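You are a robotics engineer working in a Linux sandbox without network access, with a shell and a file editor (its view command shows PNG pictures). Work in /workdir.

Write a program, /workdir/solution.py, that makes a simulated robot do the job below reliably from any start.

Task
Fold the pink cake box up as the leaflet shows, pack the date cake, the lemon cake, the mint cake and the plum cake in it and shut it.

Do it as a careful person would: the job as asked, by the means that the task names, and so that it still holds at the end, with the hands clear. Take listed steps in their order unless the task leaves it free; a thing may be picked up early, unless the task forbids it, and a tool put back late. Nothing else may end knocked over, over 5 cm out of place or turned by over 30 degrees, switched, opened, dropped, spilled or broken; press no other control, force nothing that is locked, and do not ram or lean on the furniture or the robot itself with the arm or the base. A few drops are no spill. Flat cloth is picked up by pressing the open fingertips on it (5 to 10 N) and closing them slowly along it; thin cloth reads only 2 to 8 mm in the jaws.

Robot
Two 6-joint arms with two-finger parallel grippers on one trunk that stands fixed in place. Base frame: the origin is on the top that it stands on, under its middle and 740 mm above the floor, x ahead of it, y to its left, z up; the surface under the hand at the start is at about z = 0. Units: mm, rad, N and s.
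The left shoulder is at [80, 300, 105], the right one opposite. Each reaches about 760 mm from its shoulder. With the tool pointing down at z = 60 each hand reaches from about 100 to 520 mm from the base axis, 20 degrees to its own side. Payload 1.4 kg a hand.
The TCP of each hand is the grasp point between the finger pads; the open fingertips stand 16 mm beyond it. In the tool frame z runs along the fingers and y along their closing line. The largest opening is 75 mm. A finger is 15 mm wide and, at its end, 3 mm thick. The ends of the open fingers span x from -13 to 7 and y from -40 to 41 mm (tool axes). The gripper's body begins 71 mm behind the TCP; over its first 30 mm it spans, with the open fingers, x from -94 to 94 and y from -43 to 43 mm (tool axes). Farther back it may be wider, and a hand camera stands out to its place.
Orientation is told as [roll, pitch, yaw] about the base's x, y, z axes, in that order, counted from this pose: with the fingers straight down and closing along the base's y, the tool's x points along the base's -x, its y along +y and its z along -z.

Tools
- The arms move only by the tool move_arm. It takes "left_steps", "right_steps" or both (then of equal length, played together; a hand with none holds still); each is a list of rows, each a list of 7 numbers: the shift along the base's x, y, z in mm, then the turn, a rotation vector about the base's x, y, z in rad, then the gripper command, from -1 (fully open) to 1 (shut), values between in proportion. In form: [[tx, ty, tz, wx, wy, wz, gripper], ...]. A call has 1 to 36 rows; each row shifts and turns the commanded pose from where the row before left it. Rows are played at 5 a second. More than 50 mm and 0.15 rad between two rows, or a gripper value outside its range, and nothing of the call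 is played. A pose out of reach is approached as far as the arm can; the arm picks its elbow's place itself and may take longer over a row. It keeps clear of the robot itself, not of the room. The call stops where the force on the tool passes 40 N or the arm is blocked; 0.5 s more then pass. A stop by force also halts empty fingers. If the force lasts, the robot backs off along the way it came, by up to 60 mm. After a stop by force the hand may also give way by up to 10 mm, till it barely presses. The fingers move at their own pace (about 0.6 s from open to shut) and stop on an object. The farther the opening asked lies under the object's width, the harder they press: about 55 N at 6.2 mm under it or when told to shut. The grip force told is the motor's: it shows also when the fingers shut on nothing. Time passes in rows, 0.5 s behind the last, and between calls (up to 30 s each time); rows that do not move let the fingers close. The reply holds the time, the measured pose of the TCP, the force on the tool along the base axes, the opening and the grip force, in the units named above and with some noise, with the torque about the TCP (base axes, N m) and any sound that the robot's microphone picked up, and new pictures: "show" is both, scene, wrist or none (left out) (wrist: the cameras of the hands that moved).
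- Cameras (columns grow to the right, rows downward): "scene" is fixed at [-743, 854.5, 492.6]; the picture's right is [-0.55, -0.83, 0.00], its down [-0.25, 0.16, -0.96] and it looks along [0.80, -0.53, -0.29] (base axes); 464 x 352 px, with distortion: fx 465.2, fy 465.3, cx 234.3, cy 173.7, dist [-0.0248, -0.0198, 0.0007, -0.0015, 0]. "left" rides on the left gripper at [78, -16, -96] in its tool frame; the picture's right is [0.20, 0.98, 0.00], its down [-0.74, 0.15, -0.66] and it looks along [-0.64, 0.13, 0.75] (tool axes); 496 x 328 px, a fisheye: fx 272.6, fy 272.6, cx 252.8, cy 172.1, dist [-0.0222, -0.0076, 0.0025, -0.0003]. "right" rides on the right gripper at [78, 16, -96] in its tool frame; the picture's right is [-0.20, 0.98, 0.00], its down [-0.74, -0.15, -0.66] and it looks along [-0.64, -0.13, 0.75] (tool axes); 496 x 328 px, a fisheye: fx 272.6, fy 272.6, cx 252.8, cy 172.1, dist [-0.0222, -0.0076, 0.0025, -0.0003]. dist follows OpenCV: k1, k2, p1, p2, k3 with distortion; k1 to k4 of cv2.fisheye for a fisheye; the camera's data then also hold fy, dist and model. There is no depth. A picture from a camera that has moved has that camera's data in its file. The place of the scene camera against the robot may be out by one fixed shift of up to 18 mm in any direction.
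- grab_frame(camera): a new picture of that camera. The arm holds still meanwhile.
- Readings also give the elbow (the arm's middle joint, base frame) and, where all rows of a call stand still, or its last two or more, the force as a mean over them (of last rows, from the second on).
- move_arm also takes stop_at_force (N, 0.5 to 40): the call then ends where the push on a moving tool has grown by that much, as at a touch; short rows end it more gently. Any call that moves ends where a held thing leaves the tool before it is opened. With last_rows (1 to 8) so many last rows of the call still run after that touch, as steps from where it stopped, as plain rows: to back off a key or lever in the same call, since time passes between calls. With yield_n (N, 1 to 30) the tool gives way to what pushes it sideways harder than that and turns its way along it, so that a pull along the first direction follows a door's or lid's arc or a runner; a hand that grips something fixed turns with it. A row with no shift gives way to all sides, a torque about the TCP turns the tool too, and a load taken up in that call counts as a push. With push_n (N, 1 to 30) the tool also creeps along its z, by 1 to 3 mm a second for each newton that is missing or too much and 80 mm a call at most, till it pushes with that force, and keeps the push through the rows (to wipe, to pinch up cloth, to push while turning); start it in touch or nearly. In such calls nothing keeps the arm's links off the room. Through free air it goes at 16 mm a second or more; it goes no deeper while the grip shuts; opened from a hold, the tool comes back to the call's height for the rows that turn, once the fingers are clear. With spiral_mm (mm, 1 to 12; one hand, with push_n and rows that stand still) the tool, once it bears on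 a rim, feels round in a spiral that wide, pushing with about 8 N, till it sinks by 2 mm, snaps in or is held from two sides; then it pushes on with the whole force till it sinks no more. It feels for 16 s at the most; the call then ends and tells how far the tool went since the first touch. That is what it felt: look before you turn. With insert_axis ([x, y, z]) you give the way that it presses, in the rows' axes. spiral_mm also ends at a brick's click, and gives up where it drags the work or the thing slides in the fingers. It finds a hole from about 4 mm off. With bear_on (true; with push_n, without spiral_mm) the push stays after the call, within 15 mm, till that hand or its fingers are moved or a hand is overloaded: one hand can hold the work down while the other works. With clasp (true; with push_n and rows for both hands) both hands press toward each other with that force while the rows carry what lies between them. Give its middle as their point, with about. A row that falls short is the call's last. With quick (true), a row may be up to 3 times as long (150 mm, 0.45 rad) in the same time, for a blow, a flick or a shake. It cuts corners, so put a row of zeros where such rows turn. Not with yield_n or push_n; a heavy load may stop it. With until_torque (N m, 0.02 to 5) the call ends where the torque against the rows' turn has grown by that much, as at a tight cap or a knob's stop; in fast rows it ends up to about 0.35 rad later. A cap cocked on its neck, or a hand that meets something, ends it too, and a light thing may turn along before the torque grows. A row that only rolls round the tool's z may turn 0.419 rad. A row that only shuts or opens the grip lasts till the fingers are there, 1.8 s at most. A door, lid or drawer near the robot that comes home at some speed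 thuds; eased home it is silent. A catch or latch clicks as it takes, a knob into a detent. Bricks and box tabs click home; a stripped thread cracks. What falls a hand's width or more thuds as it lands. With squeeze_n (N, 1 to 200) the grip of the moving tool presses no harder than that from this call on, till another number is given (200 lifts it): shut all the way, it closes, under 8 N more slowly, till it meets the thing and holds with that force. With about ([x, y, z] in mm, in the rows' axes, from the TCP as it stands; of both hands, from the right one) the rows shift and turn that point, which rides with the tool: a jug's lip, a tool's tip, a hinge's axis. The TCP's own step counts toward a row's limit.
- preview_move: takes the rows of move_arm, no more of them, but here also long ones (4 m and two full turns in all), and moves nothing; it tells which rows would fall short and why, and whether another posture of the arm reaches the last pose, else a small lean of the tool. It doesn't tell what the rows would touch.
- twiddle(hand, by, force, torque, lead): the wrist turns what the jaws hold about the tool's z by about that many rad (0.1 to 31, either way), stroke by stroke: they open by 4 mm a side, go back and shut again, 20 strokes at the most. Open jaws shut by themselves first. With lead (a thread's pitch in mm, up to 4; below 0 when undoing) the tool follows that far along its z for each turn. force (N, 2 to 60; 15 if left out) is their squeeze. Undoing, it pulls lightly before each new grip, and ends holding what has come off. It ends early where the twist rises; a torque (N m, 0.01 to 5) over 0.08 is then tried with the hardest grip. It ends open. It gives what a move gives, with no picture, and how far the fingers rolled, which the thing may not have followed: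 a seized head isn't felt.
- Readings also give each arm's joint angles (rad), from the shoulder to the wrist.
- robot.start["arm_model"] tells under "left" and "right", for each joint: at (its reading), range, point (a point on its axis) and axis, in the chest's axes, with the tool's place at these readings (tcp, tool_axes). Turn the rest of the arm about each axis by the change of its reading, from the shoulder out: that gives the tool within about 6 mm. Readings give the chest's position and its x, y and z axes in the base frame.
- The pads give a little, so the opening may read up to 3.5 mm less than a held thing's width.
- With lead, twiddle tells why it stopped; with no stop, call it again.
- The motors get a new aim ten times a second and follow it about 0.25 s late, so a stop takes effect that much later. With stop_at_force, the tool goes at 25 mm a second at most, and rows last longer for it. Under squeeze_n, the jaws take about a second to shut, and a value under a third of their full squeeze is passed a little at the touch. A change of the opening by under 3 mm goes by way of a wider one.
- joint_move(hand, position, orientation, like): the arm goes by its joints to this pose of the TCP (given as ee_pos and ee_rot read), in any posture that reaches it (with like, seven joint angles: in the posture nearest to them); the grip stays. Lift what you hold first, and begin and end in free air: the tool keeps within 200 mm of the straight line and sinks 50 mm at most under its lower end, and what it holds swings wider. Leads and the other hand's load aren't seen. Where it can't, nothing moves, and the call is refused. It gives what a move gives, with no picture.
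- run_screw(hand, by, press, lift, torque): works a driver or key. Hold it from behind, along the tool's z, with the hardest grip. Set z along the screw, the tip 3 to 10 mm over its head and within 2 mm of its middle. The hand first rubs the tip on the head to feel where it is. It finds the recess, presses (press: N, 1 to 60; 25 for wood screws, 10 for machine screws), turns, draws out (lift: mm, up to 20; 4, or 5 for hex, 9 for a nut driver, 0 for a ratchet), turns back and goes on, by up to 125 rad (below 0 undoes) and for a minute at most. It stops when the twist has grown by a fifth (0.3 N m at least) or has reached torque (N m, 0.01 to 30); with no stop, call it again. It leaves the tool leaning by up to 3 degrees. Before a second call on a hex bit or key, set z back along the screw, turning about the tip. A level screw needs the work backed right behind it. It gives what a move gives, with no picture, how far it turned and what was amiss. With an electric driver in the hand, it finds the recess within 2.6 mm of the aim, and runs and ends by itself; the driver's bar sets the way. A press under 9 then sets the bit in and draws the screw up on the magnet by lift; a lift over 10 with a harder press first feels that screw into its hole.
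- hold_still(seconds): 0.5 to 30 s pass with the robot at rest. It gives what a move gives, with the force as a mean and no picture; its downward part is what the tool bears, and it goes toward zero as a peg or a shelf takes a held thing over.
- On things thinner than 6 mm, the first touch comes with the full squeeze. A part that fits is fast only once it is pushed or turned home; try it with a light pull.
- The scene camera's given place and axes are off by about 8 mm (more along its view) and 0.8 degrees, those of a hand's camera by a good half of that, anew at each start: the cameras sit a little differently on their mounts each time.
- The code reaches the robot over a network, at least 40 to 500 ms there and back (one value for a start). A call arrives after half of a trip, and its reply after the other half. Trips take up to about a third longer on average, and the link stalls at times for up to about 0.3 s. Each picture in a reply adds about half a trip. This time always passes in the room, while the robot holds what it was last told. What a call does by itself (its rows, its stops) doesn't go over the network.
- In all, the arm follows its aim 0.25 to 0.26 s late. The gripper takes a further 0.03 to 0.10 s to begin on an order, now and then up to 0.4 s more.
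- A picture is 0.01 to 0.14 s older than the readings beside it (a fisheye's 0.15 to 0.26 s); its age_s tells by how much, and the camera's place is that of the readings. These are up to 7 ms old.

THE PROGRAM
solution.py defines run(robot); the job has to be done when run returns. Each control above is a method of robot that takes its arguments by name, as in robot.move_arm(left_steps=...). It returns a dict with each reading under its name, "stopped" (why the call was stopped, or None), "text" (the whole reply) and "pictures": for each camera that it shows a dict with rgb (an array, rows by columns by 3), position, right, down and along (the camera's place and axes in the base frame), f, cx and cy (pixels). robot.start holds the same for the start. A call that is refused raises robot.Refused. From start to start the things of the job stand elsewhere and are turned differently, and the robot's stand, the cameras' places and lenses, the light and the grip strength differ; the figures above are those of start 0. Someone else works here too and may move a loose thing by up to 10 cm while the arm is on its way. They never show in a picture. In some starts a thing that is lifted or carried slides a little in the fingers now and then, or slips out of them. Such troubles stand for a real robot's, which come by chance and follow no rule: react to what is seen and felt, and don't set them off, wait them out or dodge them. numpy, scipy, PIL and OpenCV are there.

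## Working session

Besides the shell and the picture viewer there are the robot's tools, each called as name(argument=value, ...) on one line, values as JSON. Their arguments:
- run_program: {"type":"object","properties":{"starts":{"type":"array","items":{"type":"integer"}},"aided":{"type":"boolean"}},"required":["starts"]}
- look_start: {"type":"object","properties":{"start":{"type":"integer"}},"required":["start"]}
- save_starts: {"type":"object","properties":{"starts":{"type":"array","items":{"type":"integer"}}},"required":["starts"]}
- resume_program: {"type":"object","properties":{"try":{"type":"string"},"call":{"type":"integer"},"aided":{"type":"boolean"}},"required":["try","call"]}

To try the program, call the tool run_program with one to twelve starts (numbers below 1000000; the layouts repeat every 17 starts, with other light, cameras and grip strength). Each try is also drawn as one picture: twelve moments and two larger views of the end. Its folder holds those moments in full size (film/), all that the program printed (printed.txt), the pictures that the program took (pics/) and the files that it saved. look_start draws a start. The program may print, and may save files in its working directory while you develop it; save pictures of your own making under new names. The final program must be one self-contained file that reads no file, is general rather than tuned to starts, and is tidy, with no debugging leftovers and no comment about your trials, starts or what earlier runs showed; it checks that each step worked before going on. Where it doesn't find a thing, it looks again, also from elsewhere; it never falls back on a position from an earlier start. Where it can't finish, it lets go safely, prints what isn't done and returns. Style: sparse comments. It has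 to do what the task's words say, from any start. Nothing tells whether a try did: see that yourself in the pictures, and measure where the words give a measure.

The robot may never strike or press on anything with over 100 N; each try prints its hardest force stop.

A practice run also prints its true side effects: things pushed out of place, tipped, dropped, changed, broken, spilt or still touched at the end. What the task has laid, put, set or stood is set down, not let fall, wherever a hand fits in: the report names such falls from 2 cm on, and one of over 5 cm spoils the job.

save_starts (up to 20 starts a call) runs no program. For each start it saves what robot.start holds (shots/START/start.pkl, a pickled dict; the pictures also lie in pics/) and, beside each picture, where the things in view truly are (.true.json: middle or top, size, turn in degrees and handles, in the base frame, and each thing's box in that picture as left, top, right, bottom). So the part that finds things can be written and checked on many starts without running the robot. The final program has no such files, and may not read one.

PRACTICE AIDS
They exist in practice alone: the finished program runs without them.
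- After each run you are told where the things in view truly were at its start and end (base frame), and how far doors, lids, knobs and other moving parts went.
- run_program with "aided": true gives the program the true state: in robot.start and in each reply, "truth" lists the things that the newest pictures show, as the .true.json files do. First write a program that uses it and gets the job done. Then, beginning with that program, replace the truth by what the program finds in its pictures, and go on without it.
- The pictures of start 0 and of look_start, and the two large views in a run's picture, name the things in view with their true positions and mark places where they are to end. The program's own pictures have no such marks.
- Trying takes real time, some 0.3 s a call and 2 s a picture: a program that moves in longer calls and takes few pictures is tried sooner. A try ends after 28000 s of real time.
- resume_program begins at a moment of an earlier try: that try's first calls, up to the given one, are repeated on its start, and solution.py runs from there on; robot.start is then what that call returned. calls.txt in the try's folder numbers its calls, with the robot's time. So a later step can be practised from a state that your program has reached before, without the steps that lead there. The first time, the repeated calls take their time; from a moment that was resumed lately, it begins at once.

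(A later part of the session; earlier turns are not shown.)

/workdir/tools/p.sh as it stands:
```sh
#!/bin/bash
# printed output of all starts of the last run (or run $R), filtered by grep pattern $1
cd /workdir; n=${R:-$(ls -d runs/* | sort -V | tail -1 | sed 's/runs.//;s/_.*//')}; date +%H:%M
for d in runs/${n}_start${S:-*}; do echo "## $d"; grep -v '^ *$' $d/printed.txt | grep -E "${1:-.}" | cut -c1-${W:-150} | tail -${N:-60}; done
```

```bash
cd /workdir && cat src/cakes.py
```

```text
SLOTS = np.array([pose((sx * (32 + dx) - 3, sy * (32 + dy), CARD)) for sx, sy, dx, dy in product((1, -1), (1, -1), (0, 6), (0, 6))])
# tilt of the hand; place of the fingertips ahead of the cake's middle and above its bottom
GRIPS = np.array([(0, 0, 7), (12, 2, 8), (22, 3, 9), (30, 4, 9.5), (36, 5, 10), (41, 3, 11), (46, 1, 12), (50, 0, 13), (50, -7, 13), (52, -11, 14)])
GRASPS = np.array([[flat(0, 0, k * np.pi / 2) @ pose((x, 0, z), rot(-tilt * DEG * Y) @ DOWN) @ pose(-TIP) for k in range(4)] for tilt, x, z in GRIPS])
GRIP_COSTS = GRIPS[:, 0] / 10 - np.minimum(GRIPS[:, 1], 0) / 2
SKEWS = vec(0, 8, -8, 15, -15)
LEEWAY = 38.0


def lifted(side, T):
    """Tool poses above grasps; far out they lie nearer to the arm's foot."""
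    out, T = (T[..., :3, 3] - FOOT[side]) * (1, 1, 0), T.copy()
    T[..., :3, 3] += 66 * Z - out * np.interp(norm(out), (570, 630), (0, 0.038))[..., None]
    return T


def nearer_side(p):
    return min(SIGN, key=lambda side: norm(p - FOOT[side]))


def turned_like(C, model):
    """The one of a cake's four like poses that is turned most like the model."""
    return C @ flat(0, 0, np.round((heading(model) - heading(C)) / (np.pi / 2)) * np.pi / 2)


def under_flaps(C):
    """How far a packed cake reaches to where the lid's wings and flap come down."""
    x, y, _ = apply(C, 22 * CORNERS).T
    return max(x.max() - 64, np.abs(y).max() - 65)


def best_grasps(room, side, places, others):
    """For each place of a cake and each tilt: how easy the best grasp is, and the tool's pose in it."""
    B, angles = room.belief.box(room.belief.x)
    T = places[:, None, None] @ GRASPS
    margin, P = ease(room, side, np.stack([T, lifted(side, T)], -3), 56, 0 * Z, True)
    ok = margin > 0
    P = P[ok][..., 0, :, :]
    gaps = np.min([from_panels(apply(inv(B), P), angles, raised_panels(angles)), from_cakes(P, others), room.from_board(P)], 0) - RADII
    gaps[..., :FINGERS] += 14
    margin[ok] = np.minimum(np.minimum(margin[ok], gaps.min((-1, -2))), ENOUGH)
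    return margin.max(-1), np.take_along_axis(T, margin.argmax(-1)[..., None, None, None], 2)[:, :, 0]


def free_spots(room, side, others):
    """Places on the table where an arm can set a cake down for a new grasp."""
    B, angles = room.belief.box(room.belief.x)
    spots = np.array([flat(*FOOT[side][:2], az) @ pose(r * X) for r in range(280, 601, 25) for az in np.arange(-1.6, 1.6, 25 / r)])
    p = spots[:, :3, 3]
    gaps = [from_panels(apply(inv(B), p), angles, PANELS) - 10, from_cakes(p, others), room.from_board(p), from_body(p),
            from_leaflet(p, room.leaflet), 25 - room.beyond(p, room.table)]
    return spots[np.min(gaps, 0) > 50]


def plan_carry(room, side, C, places, others, worth):
    """Score, arm, place and the two tool poses with which a cake is best carried to one of the places."""
    if not len(places):
        return -np.inf,
    (here, picks), (there, drops) = (best_grasps(room, side, spots, others) for spots in (C[None], places))
    margin = np.minimum(here, there)
    scores = np.where(margin > 2, np.minimum(margin, 18) - GRIP_COSTS + worth[:, None], -np.inf)
    k, tilt = np.unravel_index(scores.argmax(), scores.shape)
    return scores[k, tilt], side, places[k], picks[0, tilt], drops[k, tilt]


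def plan_packing(room, C, others):
    """How a cake gets into the box, or else to a place from where it can; None if it cannot be picked up."""
    slots = room.belief.box(room.belief.x)[0] @ SLOTS
    gap = from_cakes(slots[:, :3, 3], others) - CAKE[0]
    slots, worth = slots[gap > 2], (2 * np.minimum(gap, 9) - np.abs(SLOTS[:, :2, 3] + (3, 0)).sum(-1) + 66)[gap > 2]
    plans = [plan_carry(room, side, C, slots, others, worth) for side in SIGN]
    if max(plan[0] for plan in plans) < 4 and len(slots):
        ends = {side: best_grasps(room, side, slots, others)[0].max(0) for side in SIGN}
        for side in SIGN:
            spots = free_spots(room, side, [C, *others])
            onward = np.max([np.minimum(best_grasps(room, taker, spots, others)[0], ends[taker]).max(-1) for taker in SIGN], 0)
            worth = np.minimum(onward, 20) - 30 - norm(spots[:, :3, 3] - C[:3, 3]) / 100
            skewed = C @ flat(0, 0, SKEWS * DEG)
            margins = best_grasps(room, side, skewed, others)[0]
            k = np.argmax(np.where(margins > 2, np.minimum(margins, 18) - GRIP_COSTS, -99).max(-1) - np.abs(SKEWS) / 3)
            plans.append(plan_carry(room, side, skewed[k], spots[onward > 6], others, worth[onward > 6]))
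    score, *plan = max(plans, key=lambda plan: plan[0])
    return plan if score > -np.inf else None


def pack_task(room, angles):
    """The box has to lie where an arm reaches all its corners, and not in the way to the cakes."""
    side = nearer_side(room.board[:3, 3])
    ways = []
    for tilt, grasps in zip(GRIPS[:3, 0], GRASPS):
        for grasp in grasps:
            way = Way(grasp[:3, :3], 60)
            for slot, lift in product(SLOTS[::4], (0, 66 * Z)):
                way.to(apply(slot @ grasp, TIP) + lift)
            ways.append(way.offered(tilt))
    task = Task(clear_ways(ways, angles, set(PANELS) - set(carried('lid'))), [angles])
    task.sides = side,
    for C in room.cakes.values():
        q, reach = inverse(side, np.array([pointing(side, apply(C, 10 * Z), tilt) for tilt in range(10, 75, 4)]))
        task.keep_free += list(np.c_[spheres(side, q[np.argmax(reach > 0.08)], WIDE), RADII + 15][FINGERS:])
    return task


def shove_way(C, R, depth, slant, length):
    """The straight flank of the shut fingers squares a cake and sweeps it along; returns the way and the cake's track."""
    flank, ahead = R[:, 0], unit(R[:, 2] * (1, 1, 0))
    along = np.cos(slant * DEG) * flank - np.sin(slant * DEG) * ahead
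    face = max(ring(4) @ C[:3, :3].T, key=lambda normal: normal @ along)
    rolled = -22 * np.sign(face @ ahead) * (1 - face @ flank + abs(face @ ahead))
    tip = apply(C, 13 * Z) + (depth + max(rolled, 0)) * ahead
    first, last = tip - (10 + 22 * np.abs(flank @ C[:3, :2]).sum()) * flank - 9 * along, tip - 31 * flank + length * along
    way = Way(R).to(first + 38 * Z - 8 * ahead).to(first, speed=8).to(last, speed=5).to(last - 8 * flank).to(last - 8 * flank + 38 * Z, speed=20)
    return way.offered(None, 99 * (face @ along < 0.85 or length < 2.3 * abs(rolled))), C[:3, 3] + np.linspace(0.25, 1, 4)[:, None] * (length * along + rolled * ahead)


def remoteness(side, p, turn):
    """A cake's distance from an arm; one that is turned against the arm counts as farther."""
    out = p - FOOT[side]
    return max(norm(out[:2]) + 8 * wrap(4 * (turn - np.arctan2(out[1], out[0]))) ** 2, 675)


def easiest(room, side, offers, cakes, touched):
    """The best way among (worth, way) offers that the arm can follow at the board, or None; its first `touched` spheres may bear on the board."""
    (B, angles), best = room.belief.box(room.belief.x), Plan(-40)
    for worth, way in sorted(offers, key=lambda offer: -offer[0]):
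        if worth + 10 > best.score:
            (margin,), P = way_ease(room, side, np.eye(4)[None], way, True)
            P = P[0, :, 0]
            board = room.from_board(P) + np.where(np.arange(len(RADII)) < touched, 50, 3)
            gaps = np.min([from_panels(apply(inv(B), P), angles, raised_panels(angles)), from_cakes(P, cakes) + 3, board], 0) - RADII
            margin = min(margin, gaps.min(), 10)
            if margin > 0 and worth + margin > best.score:
                best = Plan(worth + margin, B, side, way)
    return best.way


def plan_shove(room, side, C, others):
    """A way to bring a cake nearer that lies too far off to be grasped."""
    out, offers = C[:3, 3] - FOOT[side], []
    for roll, hook, tilt, depth, slant, length in product((90, -90), (-8, 0, 8, 16), (50, 58, 63, 67), (26, 16), (28, 18, 4), (25, 38, 55, 75)):
        turn = np.arctan2(out[1], out[0]) - np.sign(roll) * hook * DEG
        way, track = shove_way(C, rot(turn * Z) @ rot(-tilt * DEG * Y) @ rot(roll * DEG * Z) @ DOWN, depth, slant, length)
        gain, inset = remoteness(side, C[:3, 3], heading(C)) - remoteness(side, track[-1], turn), BOARD[0] - np.abs(apply(inv(room.board), track)[:, :2]).max(-1)
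        safety = min(inset[-1] - 12 if C[2, 3] > 5 else -inset.max() - 26, 2 * (np.min(from_cakes(track, others)) - 18), 20)
        if gain > 8 and safety > 0:
            offers.append((1.5 * gain + 1.5 * safety - length / 10 - tilt / 3 + depth - way.cost - 40, way.offered((roll, hook, tilt, depth, slant, length))))
    return easiest(room, side, offers, others, 0)


def plan_draw(room, side):
    """A way to hook a corner of the board and draw it nearer, so little that it still lies in its place."""
    corners, offers = apply(room.board, BOARD * CORNERS), []
    for k, step, tilt, roll, overlap in product(range(4), (1, -1), range(44, 68, 3), (90, -90), (19, 13)):
        corner, edge, out = corners[k], unit(corners[(k + step) % 4] - corners[k]), unit((corners[k] - FOOT[side]) * (1, 1, 0))
        aside = unit(corner - corners[k - 2])
        pull = unit(aside * (edge @ aside) - edge)
        length = min(2 * (LEEWAY - norm((room.board - room.home)[:2, 3])), 2.4 * LEEWAY - norm(corner - apply(room.home, BOARD * CORNERS[k])))
        if pull @ out < -0.85 and edge @ out < 0.87 and length > 16:
            tip = corner + overlap * edge + 16 * out + 7 * aside + 5 * Z
            end, force = tip + (length + 5) * (pull - 0.1 * aside), 3 * pull - 1.2 * aside - 3.2 * Z
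            way = Way(pointing(side, tip, tilt, 0, roll)[:3, :3]).to(tip + 45 * Z - 12 * out).to(tip + 15 * Z).to(tip, -1.5 * Z, speed=3)
            way.to(force=(force - 1.5 * Z) / 2).to(tip + 10 * pull, force).to(end, force).to(force=force / 2).to().to(end + 8 * out + 50 * Z, speed=15)
            offers.append((length / 2 - tilt + overlap, way.offered((tilt, roll, overlap, round(length)))))
    return easiest(room, side, offers, room.cakes.values(), FINGERS)
```

```bash
cd /workdir && for s in 0 2 4 5 10 12 13 14 20; do echo "## $s"; grep -E "ins .*front|click|plan roll_front|plan fold_front" runs/122_start$s/printed.txt | sed 's/fear+ [0-9]* fear- [0-9]* //; s/ins ([-0-9,]*)//' | cut -c1-110 | awk '/plan/{print; next} {a[NR]=$0} END{for(i=NR-8;i<=NR;i++) if (a[i]) print a[i]}'; done
```

```text
## 0
  plan roll_front 1s (218,84,24) left 0 -15 18 hold [-28. -26.]
   #198  front 91 top 87 inner 17 miss [ 2. -1. 13.] F [ -2.  -1. -18.] o40
   #200  front 88 top 89 inner 12 miss [-3.  1. -4.] F [ 2. -0. -2.] o52
   #202  front 90 top 98 inner 38 miss [ -3.   6. -11.] F [-0.  2. -4.] o36
   #204  front 90 top 97 inner 59 miss [-1.  7. -1.] F [ 1.  0. -7.] o28
   #206  front 90 top 70 inner 110 miss [ 2.  9. -9.] F [ 1. -2.  5.] o8
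   #207 heard: click, click
   #208  front 90 top 80 inner 100 miss [2. 6. 1.] F [ -3.  -1. -17.] o9
   #210  front 90 top 80 inner 99 miss [-1.  2. -1.] F [ 1. -1.  1.] o30
   #212  front 89 top 86 inner 93 miss [-1. -0. -2.] F [ 0. -2.  1.] o7
## 2
  plan roll_front 1s (225,125,33) left 0 -15 18 hold [-28. -26.]
   #193  front 32 top 36 inner 2 miss [ 3.  4. -2.] F [1. 1. 2.] o40
   #197  front 86 top 74 inner 9 miss [-5. -4.  7.] F [  3.  -2. -10.] o37
   #200  front 90 top 98 inner 37 miss [-5.  1. -8.] F [-0.  3. -5.] o34
   #204  front 88 top 87 inner 68 miss [-2.  3. -1.] F [-1. -0. -7.] o30
   #206  front 90 top 68 inner 112 miss [ 1.  5. -8.] F [-0. -3.  6.] o8
   #207 heard: click, click
   #208  front 90 top 81 inner 100 miss [ 2.  3. -0.] F [ -1.  -1. -17.] o9
   #210  front 90 top 80 inner 98 miss [-2.  2. -1.] F [-0. -0.  2.] o30
   #212  front 89 top 90 inner 89 miss [-2.  0. -0.] F [ 1. -0.  2.] o6
## 4
  plan roll_front 2s (292,174,18) left 0 -30 12 hold [-28. -26.]
   #212  front 85 top 88 inner 29 miss [ 0. -3. 11.] F [ -1.  -1. -15.] o34
   #214  front 83 top 88 inner 20 miss [-6.  5. -6.] F [ 4.  0. -1.] o52
   #216  front 88 top 97 inner 43 miss [ -5.  10. -13.] F [-1.  1. -6.] o40
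   #218  front 89 top 96 inner 58 miss [-5.  9.  0.] F [  0.  -2. -12.] o30
   #220  front 90 top 70 inner 110 miss [ 0. 11. -9.] F [-0. -1.  5.] o8
   #221 heard: click, click
   #222  front 90 top 80 inner 100 miss [ 2.  8. -0.] F [ -1.  -4. -18.] o10
   #224  front 90 top 80 inner 99 miss [ 1. -2.  0.] F [-1. -0.  2.] o30
   #226  front 89 top 84 inner 95 miss [ 0. -2. -2.] F [-1.  0.  1.] o7
## 5
  plan roll_front 1s (231,119,33) left 0 -15 24 hold [-165.  -48.]
   #173  front 91 top 74 inner 11 miss [-11.   2.   6.] F [  5.  -1. -11.] o37
   #176  front 91 top 98 inner 40 miss [ -4.   6. -11.] F [ 0.  0. -4.] o34
   #178  front 90 top 98 inner 57 miss [-2.  7. -0.] F [ -1.   1. -13.] o30
   #180  front 90 top 72 inner 108 miss [ 3.  8. -3.] F [ 1. -1.  1.] o8
   #181 heard: click, click
   #182  front 90 top 80 inner 101 miss [4. 5. 2.] F [ -2.  -1. -20.] o9
   #184  front 90 top 80 inner 99 miss [ 0. -1. -1.] F [-0. -1.  2.] o30
   #186  front 89 top 87 inner 92 miss [ 0. -1. -1.] F [-0. -1.  1.] o6
## 10
  plan roll_front 8s (299,173,25) left 0 -30 17 hold [-57.  -0.]
   #259  front 28 top 40 inner 2 miss [ 2.  2. -1.] F [ 1. -0.  2.] o40
   #263  front 78 top 94 inner 11 miss [-4. -0. -1.] F [ 4. -0. -8.] o37
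   #266  front 90 top 98 inner 43 miss [ -5.   5. -12.] F [-1.  1. -4.] o34
   #268  front 90 top 97 inner 56 miss [-6.  7.  0.] F [ -1.  -2. -13.] o30
   #270  front 90 top 77 inner 103 miss [  0.  10. -10.] F [ 2. -1.  5.] o8
   #271 heard: click, click
   #272  front 90 top 81 inner 100 miss [3. 6. 1.] F [ -1.  -3. -18.] o10
   #274  front 90 top 81 inner 98 miss [-1. -1. -2.] F [-1.  0.  2.] o30
   #276  front 89 top 88 inner 91 miss [ 0. -2. -1.] F [ 0. -1.  2.] o5
## 12
  plan roll_front 4s (242,105,23) left 0 -15 18 hold [-57.   0.]
  plan fold_front 0s (240,106,23) left z[ 0.  0. -1.] x[-0. -1.  0.] 25 
   #188  front 91 top 85 inner 13 miss [ 0. -1. 18.] F [ -3.  -2. -20.] o34
   #190  front 90 top 89 inner 10 miss [-3.  0. -4.] F [ 2. -0. -2.] o52
   #192  front 90 top 98 inner 40 miss [ -2.   6. -13.] F [ 0.  2. -3.] o39
   #194  front 90 top 97 inner 56 miss [-4.  7.  0.] F [  0.   1. -12.] o30
   #196  front 90 top 70 inner 111 miss [ 3.  8. -6.] F [-0. -1.  5.] o9
   #198  front 90 top 72 inner 109 miss [4. 5. 3.] F [ -1.   0. -21.] o9
   #200  front 90 top 70 inner 108 miss [-1. -2. -1.] F [ 0. -1.  1.] o30
   #202  front 90 top 70 inner 108 miss [-0. -1. -1.] F [-0.  0.  2.] o6
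## 13
  plan roll_front 1s (283,-111,-64) right 1 -15 24 hold [-216.   16.]
   #176  front 78 top 82 inner 11 miss [-8. -4.  8.] F [  2.   1. -10.] o38
   #179  front 91 top 98 inner 41 miss [ -4.  -9. -10.] F [ 1. -2. -3.] o34
   #181  front 90 top 98 inner 56 miss [ -5. -11.  -1.] F [ -1.   1. -12.] o30
   #183  front 90 top 76 inner 105 miss [  1. -13.  -2.] F [1. 1. 2.] o9
   #185  front 90 top 79 inner 101 miss [  1. -10.   1.] F [ -1.  -1. -18.] o9
   #187  front 90 top 80 inner 99 miss [ 2. -2.  0.] F [1. 0. 1.] o30
   #188 heard: click, click
   #189  front 89 top 82 inner 97 miss [-1. -1.  2.] F [-0.  0.  1.] o6
## 14
  plan roll_front 1s (302,138,37) left 0 -15 17 hold [-242.  -16.]
   #177  front 74 top 91 inner 18 miss [ 7.  1. 18.] F [ -2.  -2. -22.] o34
   #179  front 74 top 92 inner 16 miss [ 4.  1. -1.] F [ 1. -2. -6.] o52
   #181  front 90 top 98 inner 40 miss [ -5.  11. -17.] F [-0.  2. -4.] o39
   #183  front 89 top 97 inner 60 miss [-3. 12. -1.] F [ -0.  -1. -12.] o30
   #185  front 90 top 74 inner 107 miss [ 1. 13. -5.] F [ 0. -3.  1.] o8
   #186 heard: click, click
   #187  front 90 top 80 inner 100 miss [ 2. 10.  0.] F [ -1.  -1. -19.] o9
   #189  front 90 top 80 inner 99 miss [-1.  0. -3.] F [-0. -1.  1.] o30
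   #191  front 89 top 90 inner 89 miss [-1. -0. -2.] F [-0. -0.  1.] o6
## 20
  plan roll_front 1s (321,-115,-54) right 1 -15 18 hold [-242.  -16.]
  plan roll_front 1s (302,-90,-54) right 1 -15 23 hold [-190.  -16.]
   #188 heard: click, click
   #189  front 90 top 80 inner 99 miss [ 21.  -4. -20.] F [-0.  1. -1.] o37
   #192  front 90 top 81 inner 98 miss [ 35.  -3. -10.] F [-7. -1. -8.] o34
   #194  front 90 top 81 inner 98 miss [41. -3. 17.] F [ -9.   2. -16.] o28
   #196  front 90 top 81 inner 98 miss [14. -1.  7.] F [-3.  2. -0.] o0
   #198  front 90 top 82 inner 97 miss [29. -6. -1.] F [ -7.   0. -25.] o0
   #200  front 89 top 82 inner 97 miss [ 6. -6. -2.] F [-2.  2.  2.] o30
   #202  front 89 top 86 inner 93 miss [-4. -1.  0.] F [-0.  0.  2.] o6
```

```bash
cd /workdir && R=122 S=13 N=900 W=170 tools/p.sh | sed -n '/DONE fold_front/,$p' | grep -v ' cake ' | cut -c1-170 | head -110
```

```text
DONE fold_front front #198 t535 cpu70 {'inner': 97, 'top': 82, 'side+': 76, 'bear+': 95, 'bear-': 96}
   #201 see r 0.88 h0.2 (284,-111,-63) d(-2,1,-0.0) top 82(+8~0)
  slide (285,-109,-63) -> (270,-116,-63)
   #203 see r 0.84 h0.2 (272,-121,-62) d(1,1,-0.4) top 82(+8~0)
  plan pry 3s (273,-121,-62) left z[ 0.   0.1 -1. ] x[-1.  0.  0.] 14 22 hold [-230.   12.]
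   #208 see l 0.86 h0.3 (272,-121,-62) d(-3,1,-0.4)
   #212 see l 0.85 h0.9 (272,-121,-62) d(-4,4,-0.2) wing+ 12(-3~4)
   #216 see l 0.80 h0.6 (272,-121,-62) d(-4,4,0.0) wing+ 27(-3~2)
   #220 see l 0.85 h0.4 (272,-121,-62) d(-4,4,0.1) wing+ 49(-0~2)
  plan sweep 1s (274,-115,-62) left z[ 0.  -0.5 -0.9] x[-1.  0.  0.] 24 hold [-230.  -27.]
   #226 see l 0.80 h0.5 (272,-121,-62) d(-6,2,-0.2)
   #236 see l 0.81 h0.3 (272,-121,-62) d(-5,-0,-0.3) wing+ 88(+0~1)
 again fold_flap wing+ #236 t630 cpu77 
DONE fold_flap wing+ #236 t630 cpu77 {'inner': 97, 'top': 82, 'wing+': 88, 'bear+': 95, 'bear-': 95}
   #240 see r 0.88 h0.2 (272,-121,-62) d(-0,2,-0.4) top 82(+8~0)
  slide (273,-120,-62) -> (260,-113,-72)
   #242 see r 0.87 h0.2 (262,-118,-71) d(-1,1,-0.6) top 82(+8~0)
  plan pry 9s (262,-117,-72) right z[ 0.3  0.2 -0.9] x[-1.   0.1 -0.3] 14 7 hold [-230.   28.]
   #247 see r 0.91 h0.3 (262,-118,-71) d(-3,-1,-0.8) top 82(+8~0)
   #251 see r 0.90 h0.5 (262,-118,-71) d(-4,-2,-0.8) top 82(+8~0) wing- 8(+1~2)
   #255 see r 0.88 h0.4 (262,-118,-71) d(-5,-2,-0.9) top 82(+8~0) wing- 23(+1~1)
   #259 see r 0.86 h0.5 (262,-118,-71) d(-5,2,-0.4) top 82(+8~0) wing- 54(+1~1)
   #263 see r 0.89 h0.2 (262,-118,-71) d(-0,1,-0.7) top 82(+8~0)
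  slide (263,-118,-72) -> (272,-115,-75)
   #265 see r 0.87 h0.2 (271,-122,-74) d(-1,0,-0.9) top 82(+8~0)
  plan sweep 5s (271,-121,-75) right z[ 0.  -0.3 -1. ] x[-1.  0.  0.] 15 hold [-255.    8.]
   #269 see r 0.61 h1.8 (271,-122,-74) d(-1,0,-0.9) top 82(+8~0)
   #271 see r 0.83 h0.1 (270,-122,-74) d(1,2,-1.2) top 82(+8~0)
   #283 see r 0.87 h0.3 (271,-122,-74) d(-3,2,-0.9) top 82(+8~0) wing- 98(+2~1)
 again fold_flap wing- #283 t754 cpu97 
DONE fold_flap wing- #283 t754 cpu97 {'inner': 97, 'top': 82, 'wing+': 88, 'bear+': 94, 'wing-': 98, 'bear-': 95}
  plan pry 0s (272,-118,-75) left z[-0.2  0.1 -1. ] x[-1.  -0.   0.2] 14 24 hold [-212.   -0.]
   #289 see l 0.88 h0.3 (271,-122,-74) d(-2,-1,-0.6) top 82(+8~0)
   #293 see l 0.89 h0.5 (271,-122,-74) d(-4,-3,-0.8) top 82(+8~0) tuck 24(+1~2)
   #297 see l 0.89 h0.3 (270,-122,-74) d(-4,-2,-0.9) top 82(+8~0) tuck 58(+2~1)
  plan sweep 0s (267,-119,-75) left z[-0.3 -0.2 -0.9] x[-0.9  0.1  0.3] 20 hold [-192.   -0.]
   #302 see l 0.90 h0.3 (271,-120,-75) d(-4,-4,0.1) top 82(+8~0)
   #310 see l 0.90 h0.3 (271,-120,-75) d(-4,-4,0.1) top 83(+8~0) tuck 65(+2~1)
 again fold_flap tuck #310 t812 cpu101 
DONE fold_flap tuck #310 t812 cpu101 {'inner': 96, 'top': 83, 'wing+': 88, 'bear+': 94, 'tuck': 65, 'wing-': 98, 'bear-': 95}
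   #313 see r 0.88 h0.2 (271,-120,-75) d(0,-0,-0.0) top 83(+8~0)
  slide (271,-120,-75) -> (261,-104,-81)
   #315 see r 0.86 h0.2 (264,-107,-80) d(-0,-0,-0.1) top 83(+8~0)
  plan fold_back 2s (264,-107,-80) left z[ 0.  0. -1.] x[-1.  0.  0.] 50 11 
   #318 see l 0.82 h0.2 (264,-107,-80) d(1,-1,0.1) top 83(+8~0)
   #322 see l 0.83 h0.3 (267,-108,-80) d(1,-2,-0.3) top 83(+8~0) back 20(+0~1)
 again fold_back back #322 t852 cpu105 
  plan fold_back 34s (265,-109,-80) left -30 (40, 15) 90 8 hold [34.  0.]
   #327 see l 0.45 h1.9 (266,-108,-80) d(1,-1,-0.3) top 83(+7~0) tuck 50(+17~3)
   #329 see l 0.64 h0.6 (266,-108,-80) d(-1,-3,-1.3) top 83(+7~0)
   #334 see l 0.73 h0.5 (266,-108,-79) d(-4,-3,-1.1) top 83(+7~0) back 20(-9~2)?
 again fold_back back #334 t927 cpu145 
  plan fold_back 0s (262,-105,-80) left z[ 0.  0. -1.] x[-1.  0.  0.] 50 11 
   #338 see l 0.83 h0.3 (266,-108,-79) d(1,-2,-0.5) top 83(+7~0)
   #342 see l 0.81 h0.3 (272,-108,-79) d(2,-3,-0.5) top 83(+7~0) back 21(-0~1)
 again fold_back back #342 t957 cpu148 
   #345 see r 0.84 h0.2 (272,-108,-79) d(-0,-1,-0.5) top 83(+7~0)
  slide (271,-108,-79) -> (266,-147,-79)
   #347 see r 0.86 h0.2 (267,-147,-79) d(1,-1,-0.2) top 83(+7~0)
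  plan fold_back 50s (266,-148,-79) left -30 (65, 20) 90 9 hold [ 34. -26.]
   #352 see l 0.56 h2.0 (267,-147,-79) d(1,-1,-0.2) top 83(+7~0)
   #354 see l 0.69 h0.2 (267,-147,-79) d(1,-2,-0.6) top 83(+7~0)
   #359 see l 0.84 h0.7 (266,-147,-79) d(-4,-3,-0.7) top 83(+7~0) back 19(+31~2)? lid 13(-9~3)
 again fold_back back #359 t1048 cpu205 
DONE fold_back back #359 t1048 cpu205 {'inner': 96, 'top': 83, 'wing+': 85, 'bear+': 94, 'tuck': 51, 'lid': 13, 'back': 19, 'wing-': 98, 'bear-': 94}
   #362 see r 0.00 h2.1 (266,-147,-79) d(-4,-3,-0.7) top 83(+7~0) lid 13(-9~3)
  plan logged 0s (262,-144,-80) right 12 24 
  carry lemon right (29,32,-0) tilt 41
   #364 see r 0.00 h2.6 (266,-147,-79) d(-4,-3,-0.7) lid 13(-9~3)
   #366 stopped in row 6 (right hand): the held thing left the tool
   #369 see r 0.57 h2.9 (266,-147,-79) d(-4,-3,-0.7) lid 13(-9~3)
 again pack 1 #369 t1079 cpu211 
  carry lemon right (29,32,-0) tilt 41
   #371 see r 0.00 h3.2 (266,-147,-79) d(-4,-3,-0.7) lid 13(-9~3)
   #375 see r 0.70 h0.2 (266,-147,-79) d(-2,0,-0.2) top 83(+7~0) lid 13(-9~2)
   #379 see r 0.67 h0.2 (273,-148,-77) d(-1,-2,-0.9) top 83(+7~0) lid 13(-8~2)
 again pack 1 #379 t1108 cpu215 
DONE pack 1 #379 t1108 cpu215 {'inner': 96, 'top': 83, 'wing+': 85, 'bear+': 94, 'tuck': 51, 'lid': 13, 'back': 44, 'wing-': 98, 'bear-': 94}
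  carry mint right (29,-32,-0) tilt 50
   #381 see r 0.00 h1.8 (273,-148,-77) d(-1,-2,-0.9) back 42(+7~2) lid 13(-8~2)
   #385 see r 0.74 h0.2 (273,-148,-77) d(-4,-1,-0.5) top 83(+7~0) lid 13(-9~2)
   #389 see r 0.77 h0.1 (271,-149,-78) d(-1,-1,0.7) top 83(+7~0)
 again pack 2 #389 t1140 cpu221 
DONE pack 2 #389 t1140 cpu221 {'inner': 96, 'top': 83, 'wing+': 85, 'bear+': 94, 'tuck': 51, 'lid': 12, 'back': 42, 'wing-': 98, 'bear-': 94}
  carry date right (242,241,74) tilt 46
   #391 see r 0.00 h1.8 (271,-149,-78) d(-1,-1,0.7) top 83(+7~0)
 again pack 3 #391 t1147 cpu224 
  carry date right (-35,-32,-0) tilt 36
   #393 see r 0.00 h2.3 (271,-149,-78) d(-1,-1,0.7) top 83(+7~0)
   #399 see r 0.83 h0.3 (271,-149,-78) d(2,-1,0.4) top 83(+7~0)
  carry date right (238,242,74) tilt 46
   #401 see r 0.00 h1.9 (271,-149,-78) d(2,-1,0.4) top 83(+7~0)
 again pack 3 #401 t1176 cpu229 
   #403 see r 0.36 h2.1 (271,-149,-78) d(2,-1,0.4) top 83(+7~0)
  plan logged 0s (271,-151,-78) right 12 25 
  carry date right (-41,-32,0) tilt 36
   #405 see r 0.00 h2.7 (271,-149,-78) d(2,-1,0.4) top 83(+7~0)
   #409 see r 0.68 h0.1 (271,-149,-78) d(0,0,0.6) top 83(+7~0)
   #413 see r 0.58 h0.9 (268,-144,-79) d(6,2,1.6) top 83(+7~0) bear- 85(+10~1)
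 again pack 3 #413 t1206 cpu232 
DONE pack 3 #413 t1206 cpu232 {'inner': 96, 'top': 83, 'wing+': 85, 'bear+': 94, 'tuck': 51, 'lid': 12, 'back': 41, 'wing-': 98, 'bear-': 85}
  carry date right (-35,32,0) tilt 0
   #415 see r 0.63 h0.1 (268,-144,-79) d(-1,0,-0.2) top 83(+7~0) bear- 85(+10~1)
   #419 see r 0.64 h0.1 (267,-144,-79) d(-2,1,-0.6) top 83(+7~0) bear- 85(+10~1)
   #423 see r 0.84 h0.2 (269,-143,-79) d(-1,-1,-0.5) top 83(+7~0) bear- 85(+10~1)
 again pack 4 #423 t1226 cpu234 
  draw #425 (44, 90, 19, 76) seen (565,-479,2) kept (578,-473,3) true [578.0, -474.0] -176.0
  draw #429 (44, 90, 19, 76) seen (551,-449,-8) kept (578,-473,3) true [562.0, -440.0] 170.0
   #431 see r 0.00 h1.7 (269,-143,-79) d(-1,-1,-0.5) top 83(+7~0)
  carry plum right (-35,-32,-0) tilt 41
```

```bash
cd /workdir && R=122 S=13 N=900 W=170 tools/p.sh | sed -n '/draw #429/,$p' | grep -v ' cake ' | sed 's/ top 8[0-9](+[78]~0)//' | cut -c1-150 | head -60; R=122 S=13 N=900 W=170 tools/p.sh ' cake ' | cut -c1-120 | head -40
```

```text
  draw #429 (44, 90, 19, 76) seen (551,-449,-8) kept (578,-473,3) true [562.0, -440.0] 170.0
   #431 see r 0.00 h1.7 (269,-143,-79) d(-1,-1,-0.5)
  carry plum right (-35,-32,-0) tilt 41
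   #433 see r 0.00 h2.5 (269,-143,-79) d(-1,-1,-0.5) bear- 85(+10~1)
   #437 see r 0.64 h0.1 (269,-143,-79) d(-2,0,-0.4) bear- 85(+10~1)
   #441 see r 0.75 h0.2 (269,-143,-79) d(-0,-1,0.1) bear- 85(+10~1)
 again pack 4 #441 t1274 cpu241 
  carry plum right (-35,-32,0) tilt 22
   #443 see r 0.68 h0.1 (269,-143,-79) d(-2,0,-0.2) bear- 85(+9~1)
   #447 see r 0.60 h0.9 (267,-144,-78) d(-3,2,-1.2) bear- 85(+9~1)
   #451 see r 0.68 h0.2 (267,-144,-78) d(-2,-1,-0.4) bear- 85(+9~1)
 again pack 4 #451 t1300 cpu244 
DONE pack 4 #451 t1300 cpu244 {'inner': 96, 'top': 83, 'wing+': 85, 'bear+': 94, 'tuck': 51, 'lid': 12, 'back': 41, 'wing-': 98, 'bear-': 85}
  plan logged 0s (266,-142,-78) left -30 (40, 15) 90 15 (25, 1, -15)
   #455 see l 0.81 h0.6 (267,-144,-78) d(-7,-1,0.1)
   #457 see r 0.75 h0.3 (267,-143,-78) d(-3,-2,-0.1)
   #458 right hand out of reach, approached as far as the arm can: row 7 (row 7: the arm would meet the other arm; short by 5.0 mm and 0.0 rad)
  TROUBLE #458 on the right, the arm would meet the other arm ['shut', 'tuck_in', 'insist', 'insist', 'follow', 'play']
   #463 see r 0.86 h1.5 (267,-143,-78) d(-1,-1,-0.6) back 54(+37~2) lid 41(+73~6) tuck 60(-12~3)
   #465 see r 0.42 h1.5 (267,-143,-78) d(-1,-1,-0.6) back 54(+37~2) lid 41(+73~6) tuck 60(-12~3)
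   #467 see r 0.75 h0.4 (237,-151,-98) d(-1,2,0.1) back 48(+48~1) lid 42(+58~2) tuck 58(-11~4)
  plan logged 0s (239,-151,-98) left 0 (70, 45) 90 23 (33, 1, 0)
   #471 see l 0.48 h1.4 (237,-151,-98) d(-1,2,0.1) back 88(+8~1) lid 52(+47~2) tuck 58(-11~4)
   #473 see l 0.14 h2.6 (220,-170,-94) d(-21,18,-3.9) lid 67(+33~2) tuck 60(-13~4)
   #475 see l 0.59 h6.0 (220,-170,-94) d(-21,18,-3.9) lid 67(+33~3) tuck 60(-13~5)
   #477 see l 0.60 h14.6 (228,-172,-96) d(-23,9,-1.9) lid 67(+32~7) tuck 61(-14~8)
   #479 see l 0.24 h20.9 (201,-176,-90) d(-25,38,-7.9) lid 69(+31~11) tuck 61(-14~12)
   #481 see l 0.83 h0.4 (200,-176,-90) d(4,2,0.6) tuck 61(-14~17)
 again shut lid #481 t1370 cpu273 
  plan logged 20s (202,-180,-89) left 0 (40, 15) 90 6 (44, 1, 0)
   #485 see l 0.32 h1.4 (201,-178,-90) d(2,1,0.6) back 66(+22~2) lid 44(+27~2) tuck 62(-15~17)
   #487 see l 0.54 h2.7 (201,-178,-90) d(2,1,0.6) back 56(+31~2) lid 56(+15~2)
   #489 see l 0.49 h6.1 (201,-178,-90) d(2,1,0.6) back 74(+14~4) lid 55(+16~3)
   #491 see l 0.59 h14.9 (199,-183,-88) d(-3,3,-1.4) back 78(+10~7) lid 49(+21~7)
   #493 see l 0.76 h0.4 (198,-183,-88) d(2,1,0.3) tuck 62(-10~2)
   #496 see r 0.12 h1.9 (198,-216,-87) d(-30,3,-0.7) lid 54(+12~6) tuck 107(-55~3)
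   #498 see r 0.33 h3.2 (211,-228,-78) d(-44,-3,-9.7) lid 58(+8~6) tuck 67(-15~3)
   #499 see r 0.75 h0.3 (211,-228,-78) d(-3,-0,-0.9) tuck 67(-9~3) bear+ 94(-10~6)
   #501 right hand out of reach, approached as far as the arm can: row 7 (row 7: the arm would meet the other arm; short by 11.0 mm and 0.0 rad)
  TROUBLE #501 on the right, the arm would meet the other arm ['shut', 'tuck_in', 'insist', 'insist', 'follow', 'play']
   #506 see r 0.51 h6.6 (217,-232,-75) d(-8,-5,-3.9) back 50(+34~3) lid 39(+19~25) tuck 66(-8~4) bear+ 94(-10~7)
   #507 see r 0.60 h7.1 (217,-232,-75) d(-8,-5,-3.9) back 50(+34~3) lid 39(+19~25) tuck 66(-8~4) bear+ 94(-10~7)
   #508 see r 0.60 h9.7 (217,-232,-75) d(-8,-5,-3.9) back 50(+34~5) lid 39(+19~25) tuck 66(-8~5) bear+ 94(-10~7)
   #510 see r 0.81 h0.3 (217,-232,-75) d(-2,1,-0.4) lid 49(-3~1) tuck 65(-8~8) bear+ 94(-10~10)
   #513 see r 0.50 h1.4 (218,-232,-76) d(-2,0,0.6) back 49(+24~1) lid 39(+7~1) bear+ 94(-10~10)
   #515 see r 0.44 h2.8 (218,-232,-76) d(-2,0,0.6) lid 39(+7~1) bear+ 94(-10~10)
   #517 see r 0.70 h0.3 (218,-232,-76) d(-2,-1,-0.3) tuck 65(-19~3) bear+ 94(-10~10) wing+ 87(-15~2)
  slide (217,-230,-76) -> (214,-207,-75)
   #520 see r 0.62 h3.4 (220,-210,-75) d(-4,-5,0.0) bear+ 94(-10~10) wing+ 87(-15~3)
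   #522 see r 0.49 h3.9 (220,-210,-75) d(-4,-5,0.0) bear+ 94(-10~10) wing+ 87(-15~3)
   #524 see r 0.73 h0.2 (220,-210,-75) d(-0,-2,-0.0)
  plan logged 12s (218,-210,-75) left 0 (65, 20) 90 24 (44, 1, 0)
   #528 see l 0.61 h1.5 (220,-210,-75) d(-0,-2,-0.0) tuck 65(-22~5)
   #530 see l 0.39 h3.1 (220,-210,-75) d(-0,-2,-0.0) tuck 65(-22~5)
   #532 see l 0.74 h0.3 (220,-210,-75) d(2,6,0.1)
   #535 see r 0.33 h1.9 (228,-243,-75) d(-32,6,0.1) lid 50(+16~6) tuck 95(-36~3)
   #537 see r 0.82 h0.3 (234,-246,-72) d(-4,-0,-0.3)
  TROUBLE #537 the lid sticks ['shut']
   #542 see r 0.84 h0.7 (232,-246,-71) d(-1,-1,0.2) back 50(+40~2) lid 39(+69~3)
   #544 see r 0.57 h1.4 (232,-246,-71) d(-1,-1,0.2) lid 39(+69~3)
10:00
## runs/122_start13
   #362 cake date (618,-428,11) z5  true [ 620. -426.    9.] -172.0 
   #362 cake lemon (528,-433,4) z7  true [ 530. -432.    9.] -176.0 
   #362 cake mint (537,-527,5) z4  true [ 537. -522.    9.] -172.0 
   #362 cake plum (628,-520,-3) z4  true [ 626. -516.    9.] 176.0 
   #364 cake date (620,-429,7) z9  true [ 620. -426.    9.] -172.0 
   #364 cake lemon (529,-434,-1) z9  true [ 530. -432.    9.] -176.0 
   #364 cake mint (535,-521,7) z11  true [ 537. -522.    9.] -172.0 
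   #364 cake plum (626,-519,-3) z9  true [ 626. -516.    9.] 176.0 
   #369 cake date (617,-430,5) z12  true [ 620. -426.    9.] -172.0 
   #369 cake lemon (526,-435,-3) z19  true [ 528. -432.    9.] -180.0 
   #369 cake mint (535,-525,6) z8  true [ 537. -522.    9.] -172.0 
   #369 cake plum (626,-520,-6) z7  true [ 626. -516.    9.] 176.0 
   #371 cake date (615,-427,10) z7  true [ 620. -426.    9.] -172.0 
   #371 cake lemon (526,-432,5) z7  true [ 528. -432.    9.] -180.0 
   #371 cake mint (537,-526,7) z4  true [ 537. -522.    9.] -172.0 
   #371 cake plum (626,-519,-6) z5  true [ 626. -516.    9.] 176.0 
   #377 cake lemon (303,-168,-79) z3 in(29,32,-0) true [ 299. -169.   69.] -85.0 1
   #379 cake lemon (310,-177,-83) z10 in(38,32,-5) true [ 313. -179.    3.] -82.0 
   #381 cake mint (533,-526,7) z8  true [ 537. -522.    9.] -172.0 
   #381 cake plum (626,-520,-6) z7  true [ 626. -516.    9.] 176.0 
   #387 cake mint (246,-180,-78) z3 in(29,-32,0) true [ 246. -185.   72.] 13.0 1
   #389 cake lemon (319,-177,-79) z-1 in(39,39,-2) true [ 317. -179.    3.] -82.0 
   #389 cake mint (248,-184,-79) z-0 in(30,-30,-1) true [ 247. -185.    3.] 12.0 
   #391 cake date (620,-431,-1) z6  true [ 620. -426.    9.] -172.0 
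   #391 cake plum (625,-517,-3) z8  true [ 626. -516.    9.] 176.0 
   #393 cake date (620,-427,12) z6  true [ 620. -426.    9.] -172.0 
   #393 cake plum (627,-520,-2) z5  true [ 626. -516.    9.] 176.0 
  TROUBLE #394 the date cake was missed ['pack', 'carry', 'carry']
   #401 cake date (553,-468,0) z9  true [ 555. -467.    9.] -179.0 
   #401 cake plum (625,-520,-4) z7  true [ 626. -516.    9.] 176.0 
   #403 cake date (552,-469,-2) z11  true [ 555. -467.    9.] -179.0 
   #403 cake plum (625,-520,-5) z6  true [ 626. -516.    9.] 176.0 
   #405 cake date (554,-468,-7) z5  true [ 555. -467.    9.] -179.0 
   #405 cake plum (626,-518,0) z4  true [ 626. -516.    9.] 176.0 
   #411 cake date (231,-116,-77) z3 in(-41,-32,0) true [ 230. -119.   73.] -161.0 1
   #413 cake date (219,-115,-71) z8 in(-45,-43,7) true [ 220. -115.    3.] -161.0 
   #413 cake mint (245,-183,-80) z-4 in(24,-34,-2) true [ 245. -181.    3.] 11.0 
   #415 cake date (222,-118,-72) z-3 in(-37,-41,7) true [ 220. -115.    3.] -161.0 
```

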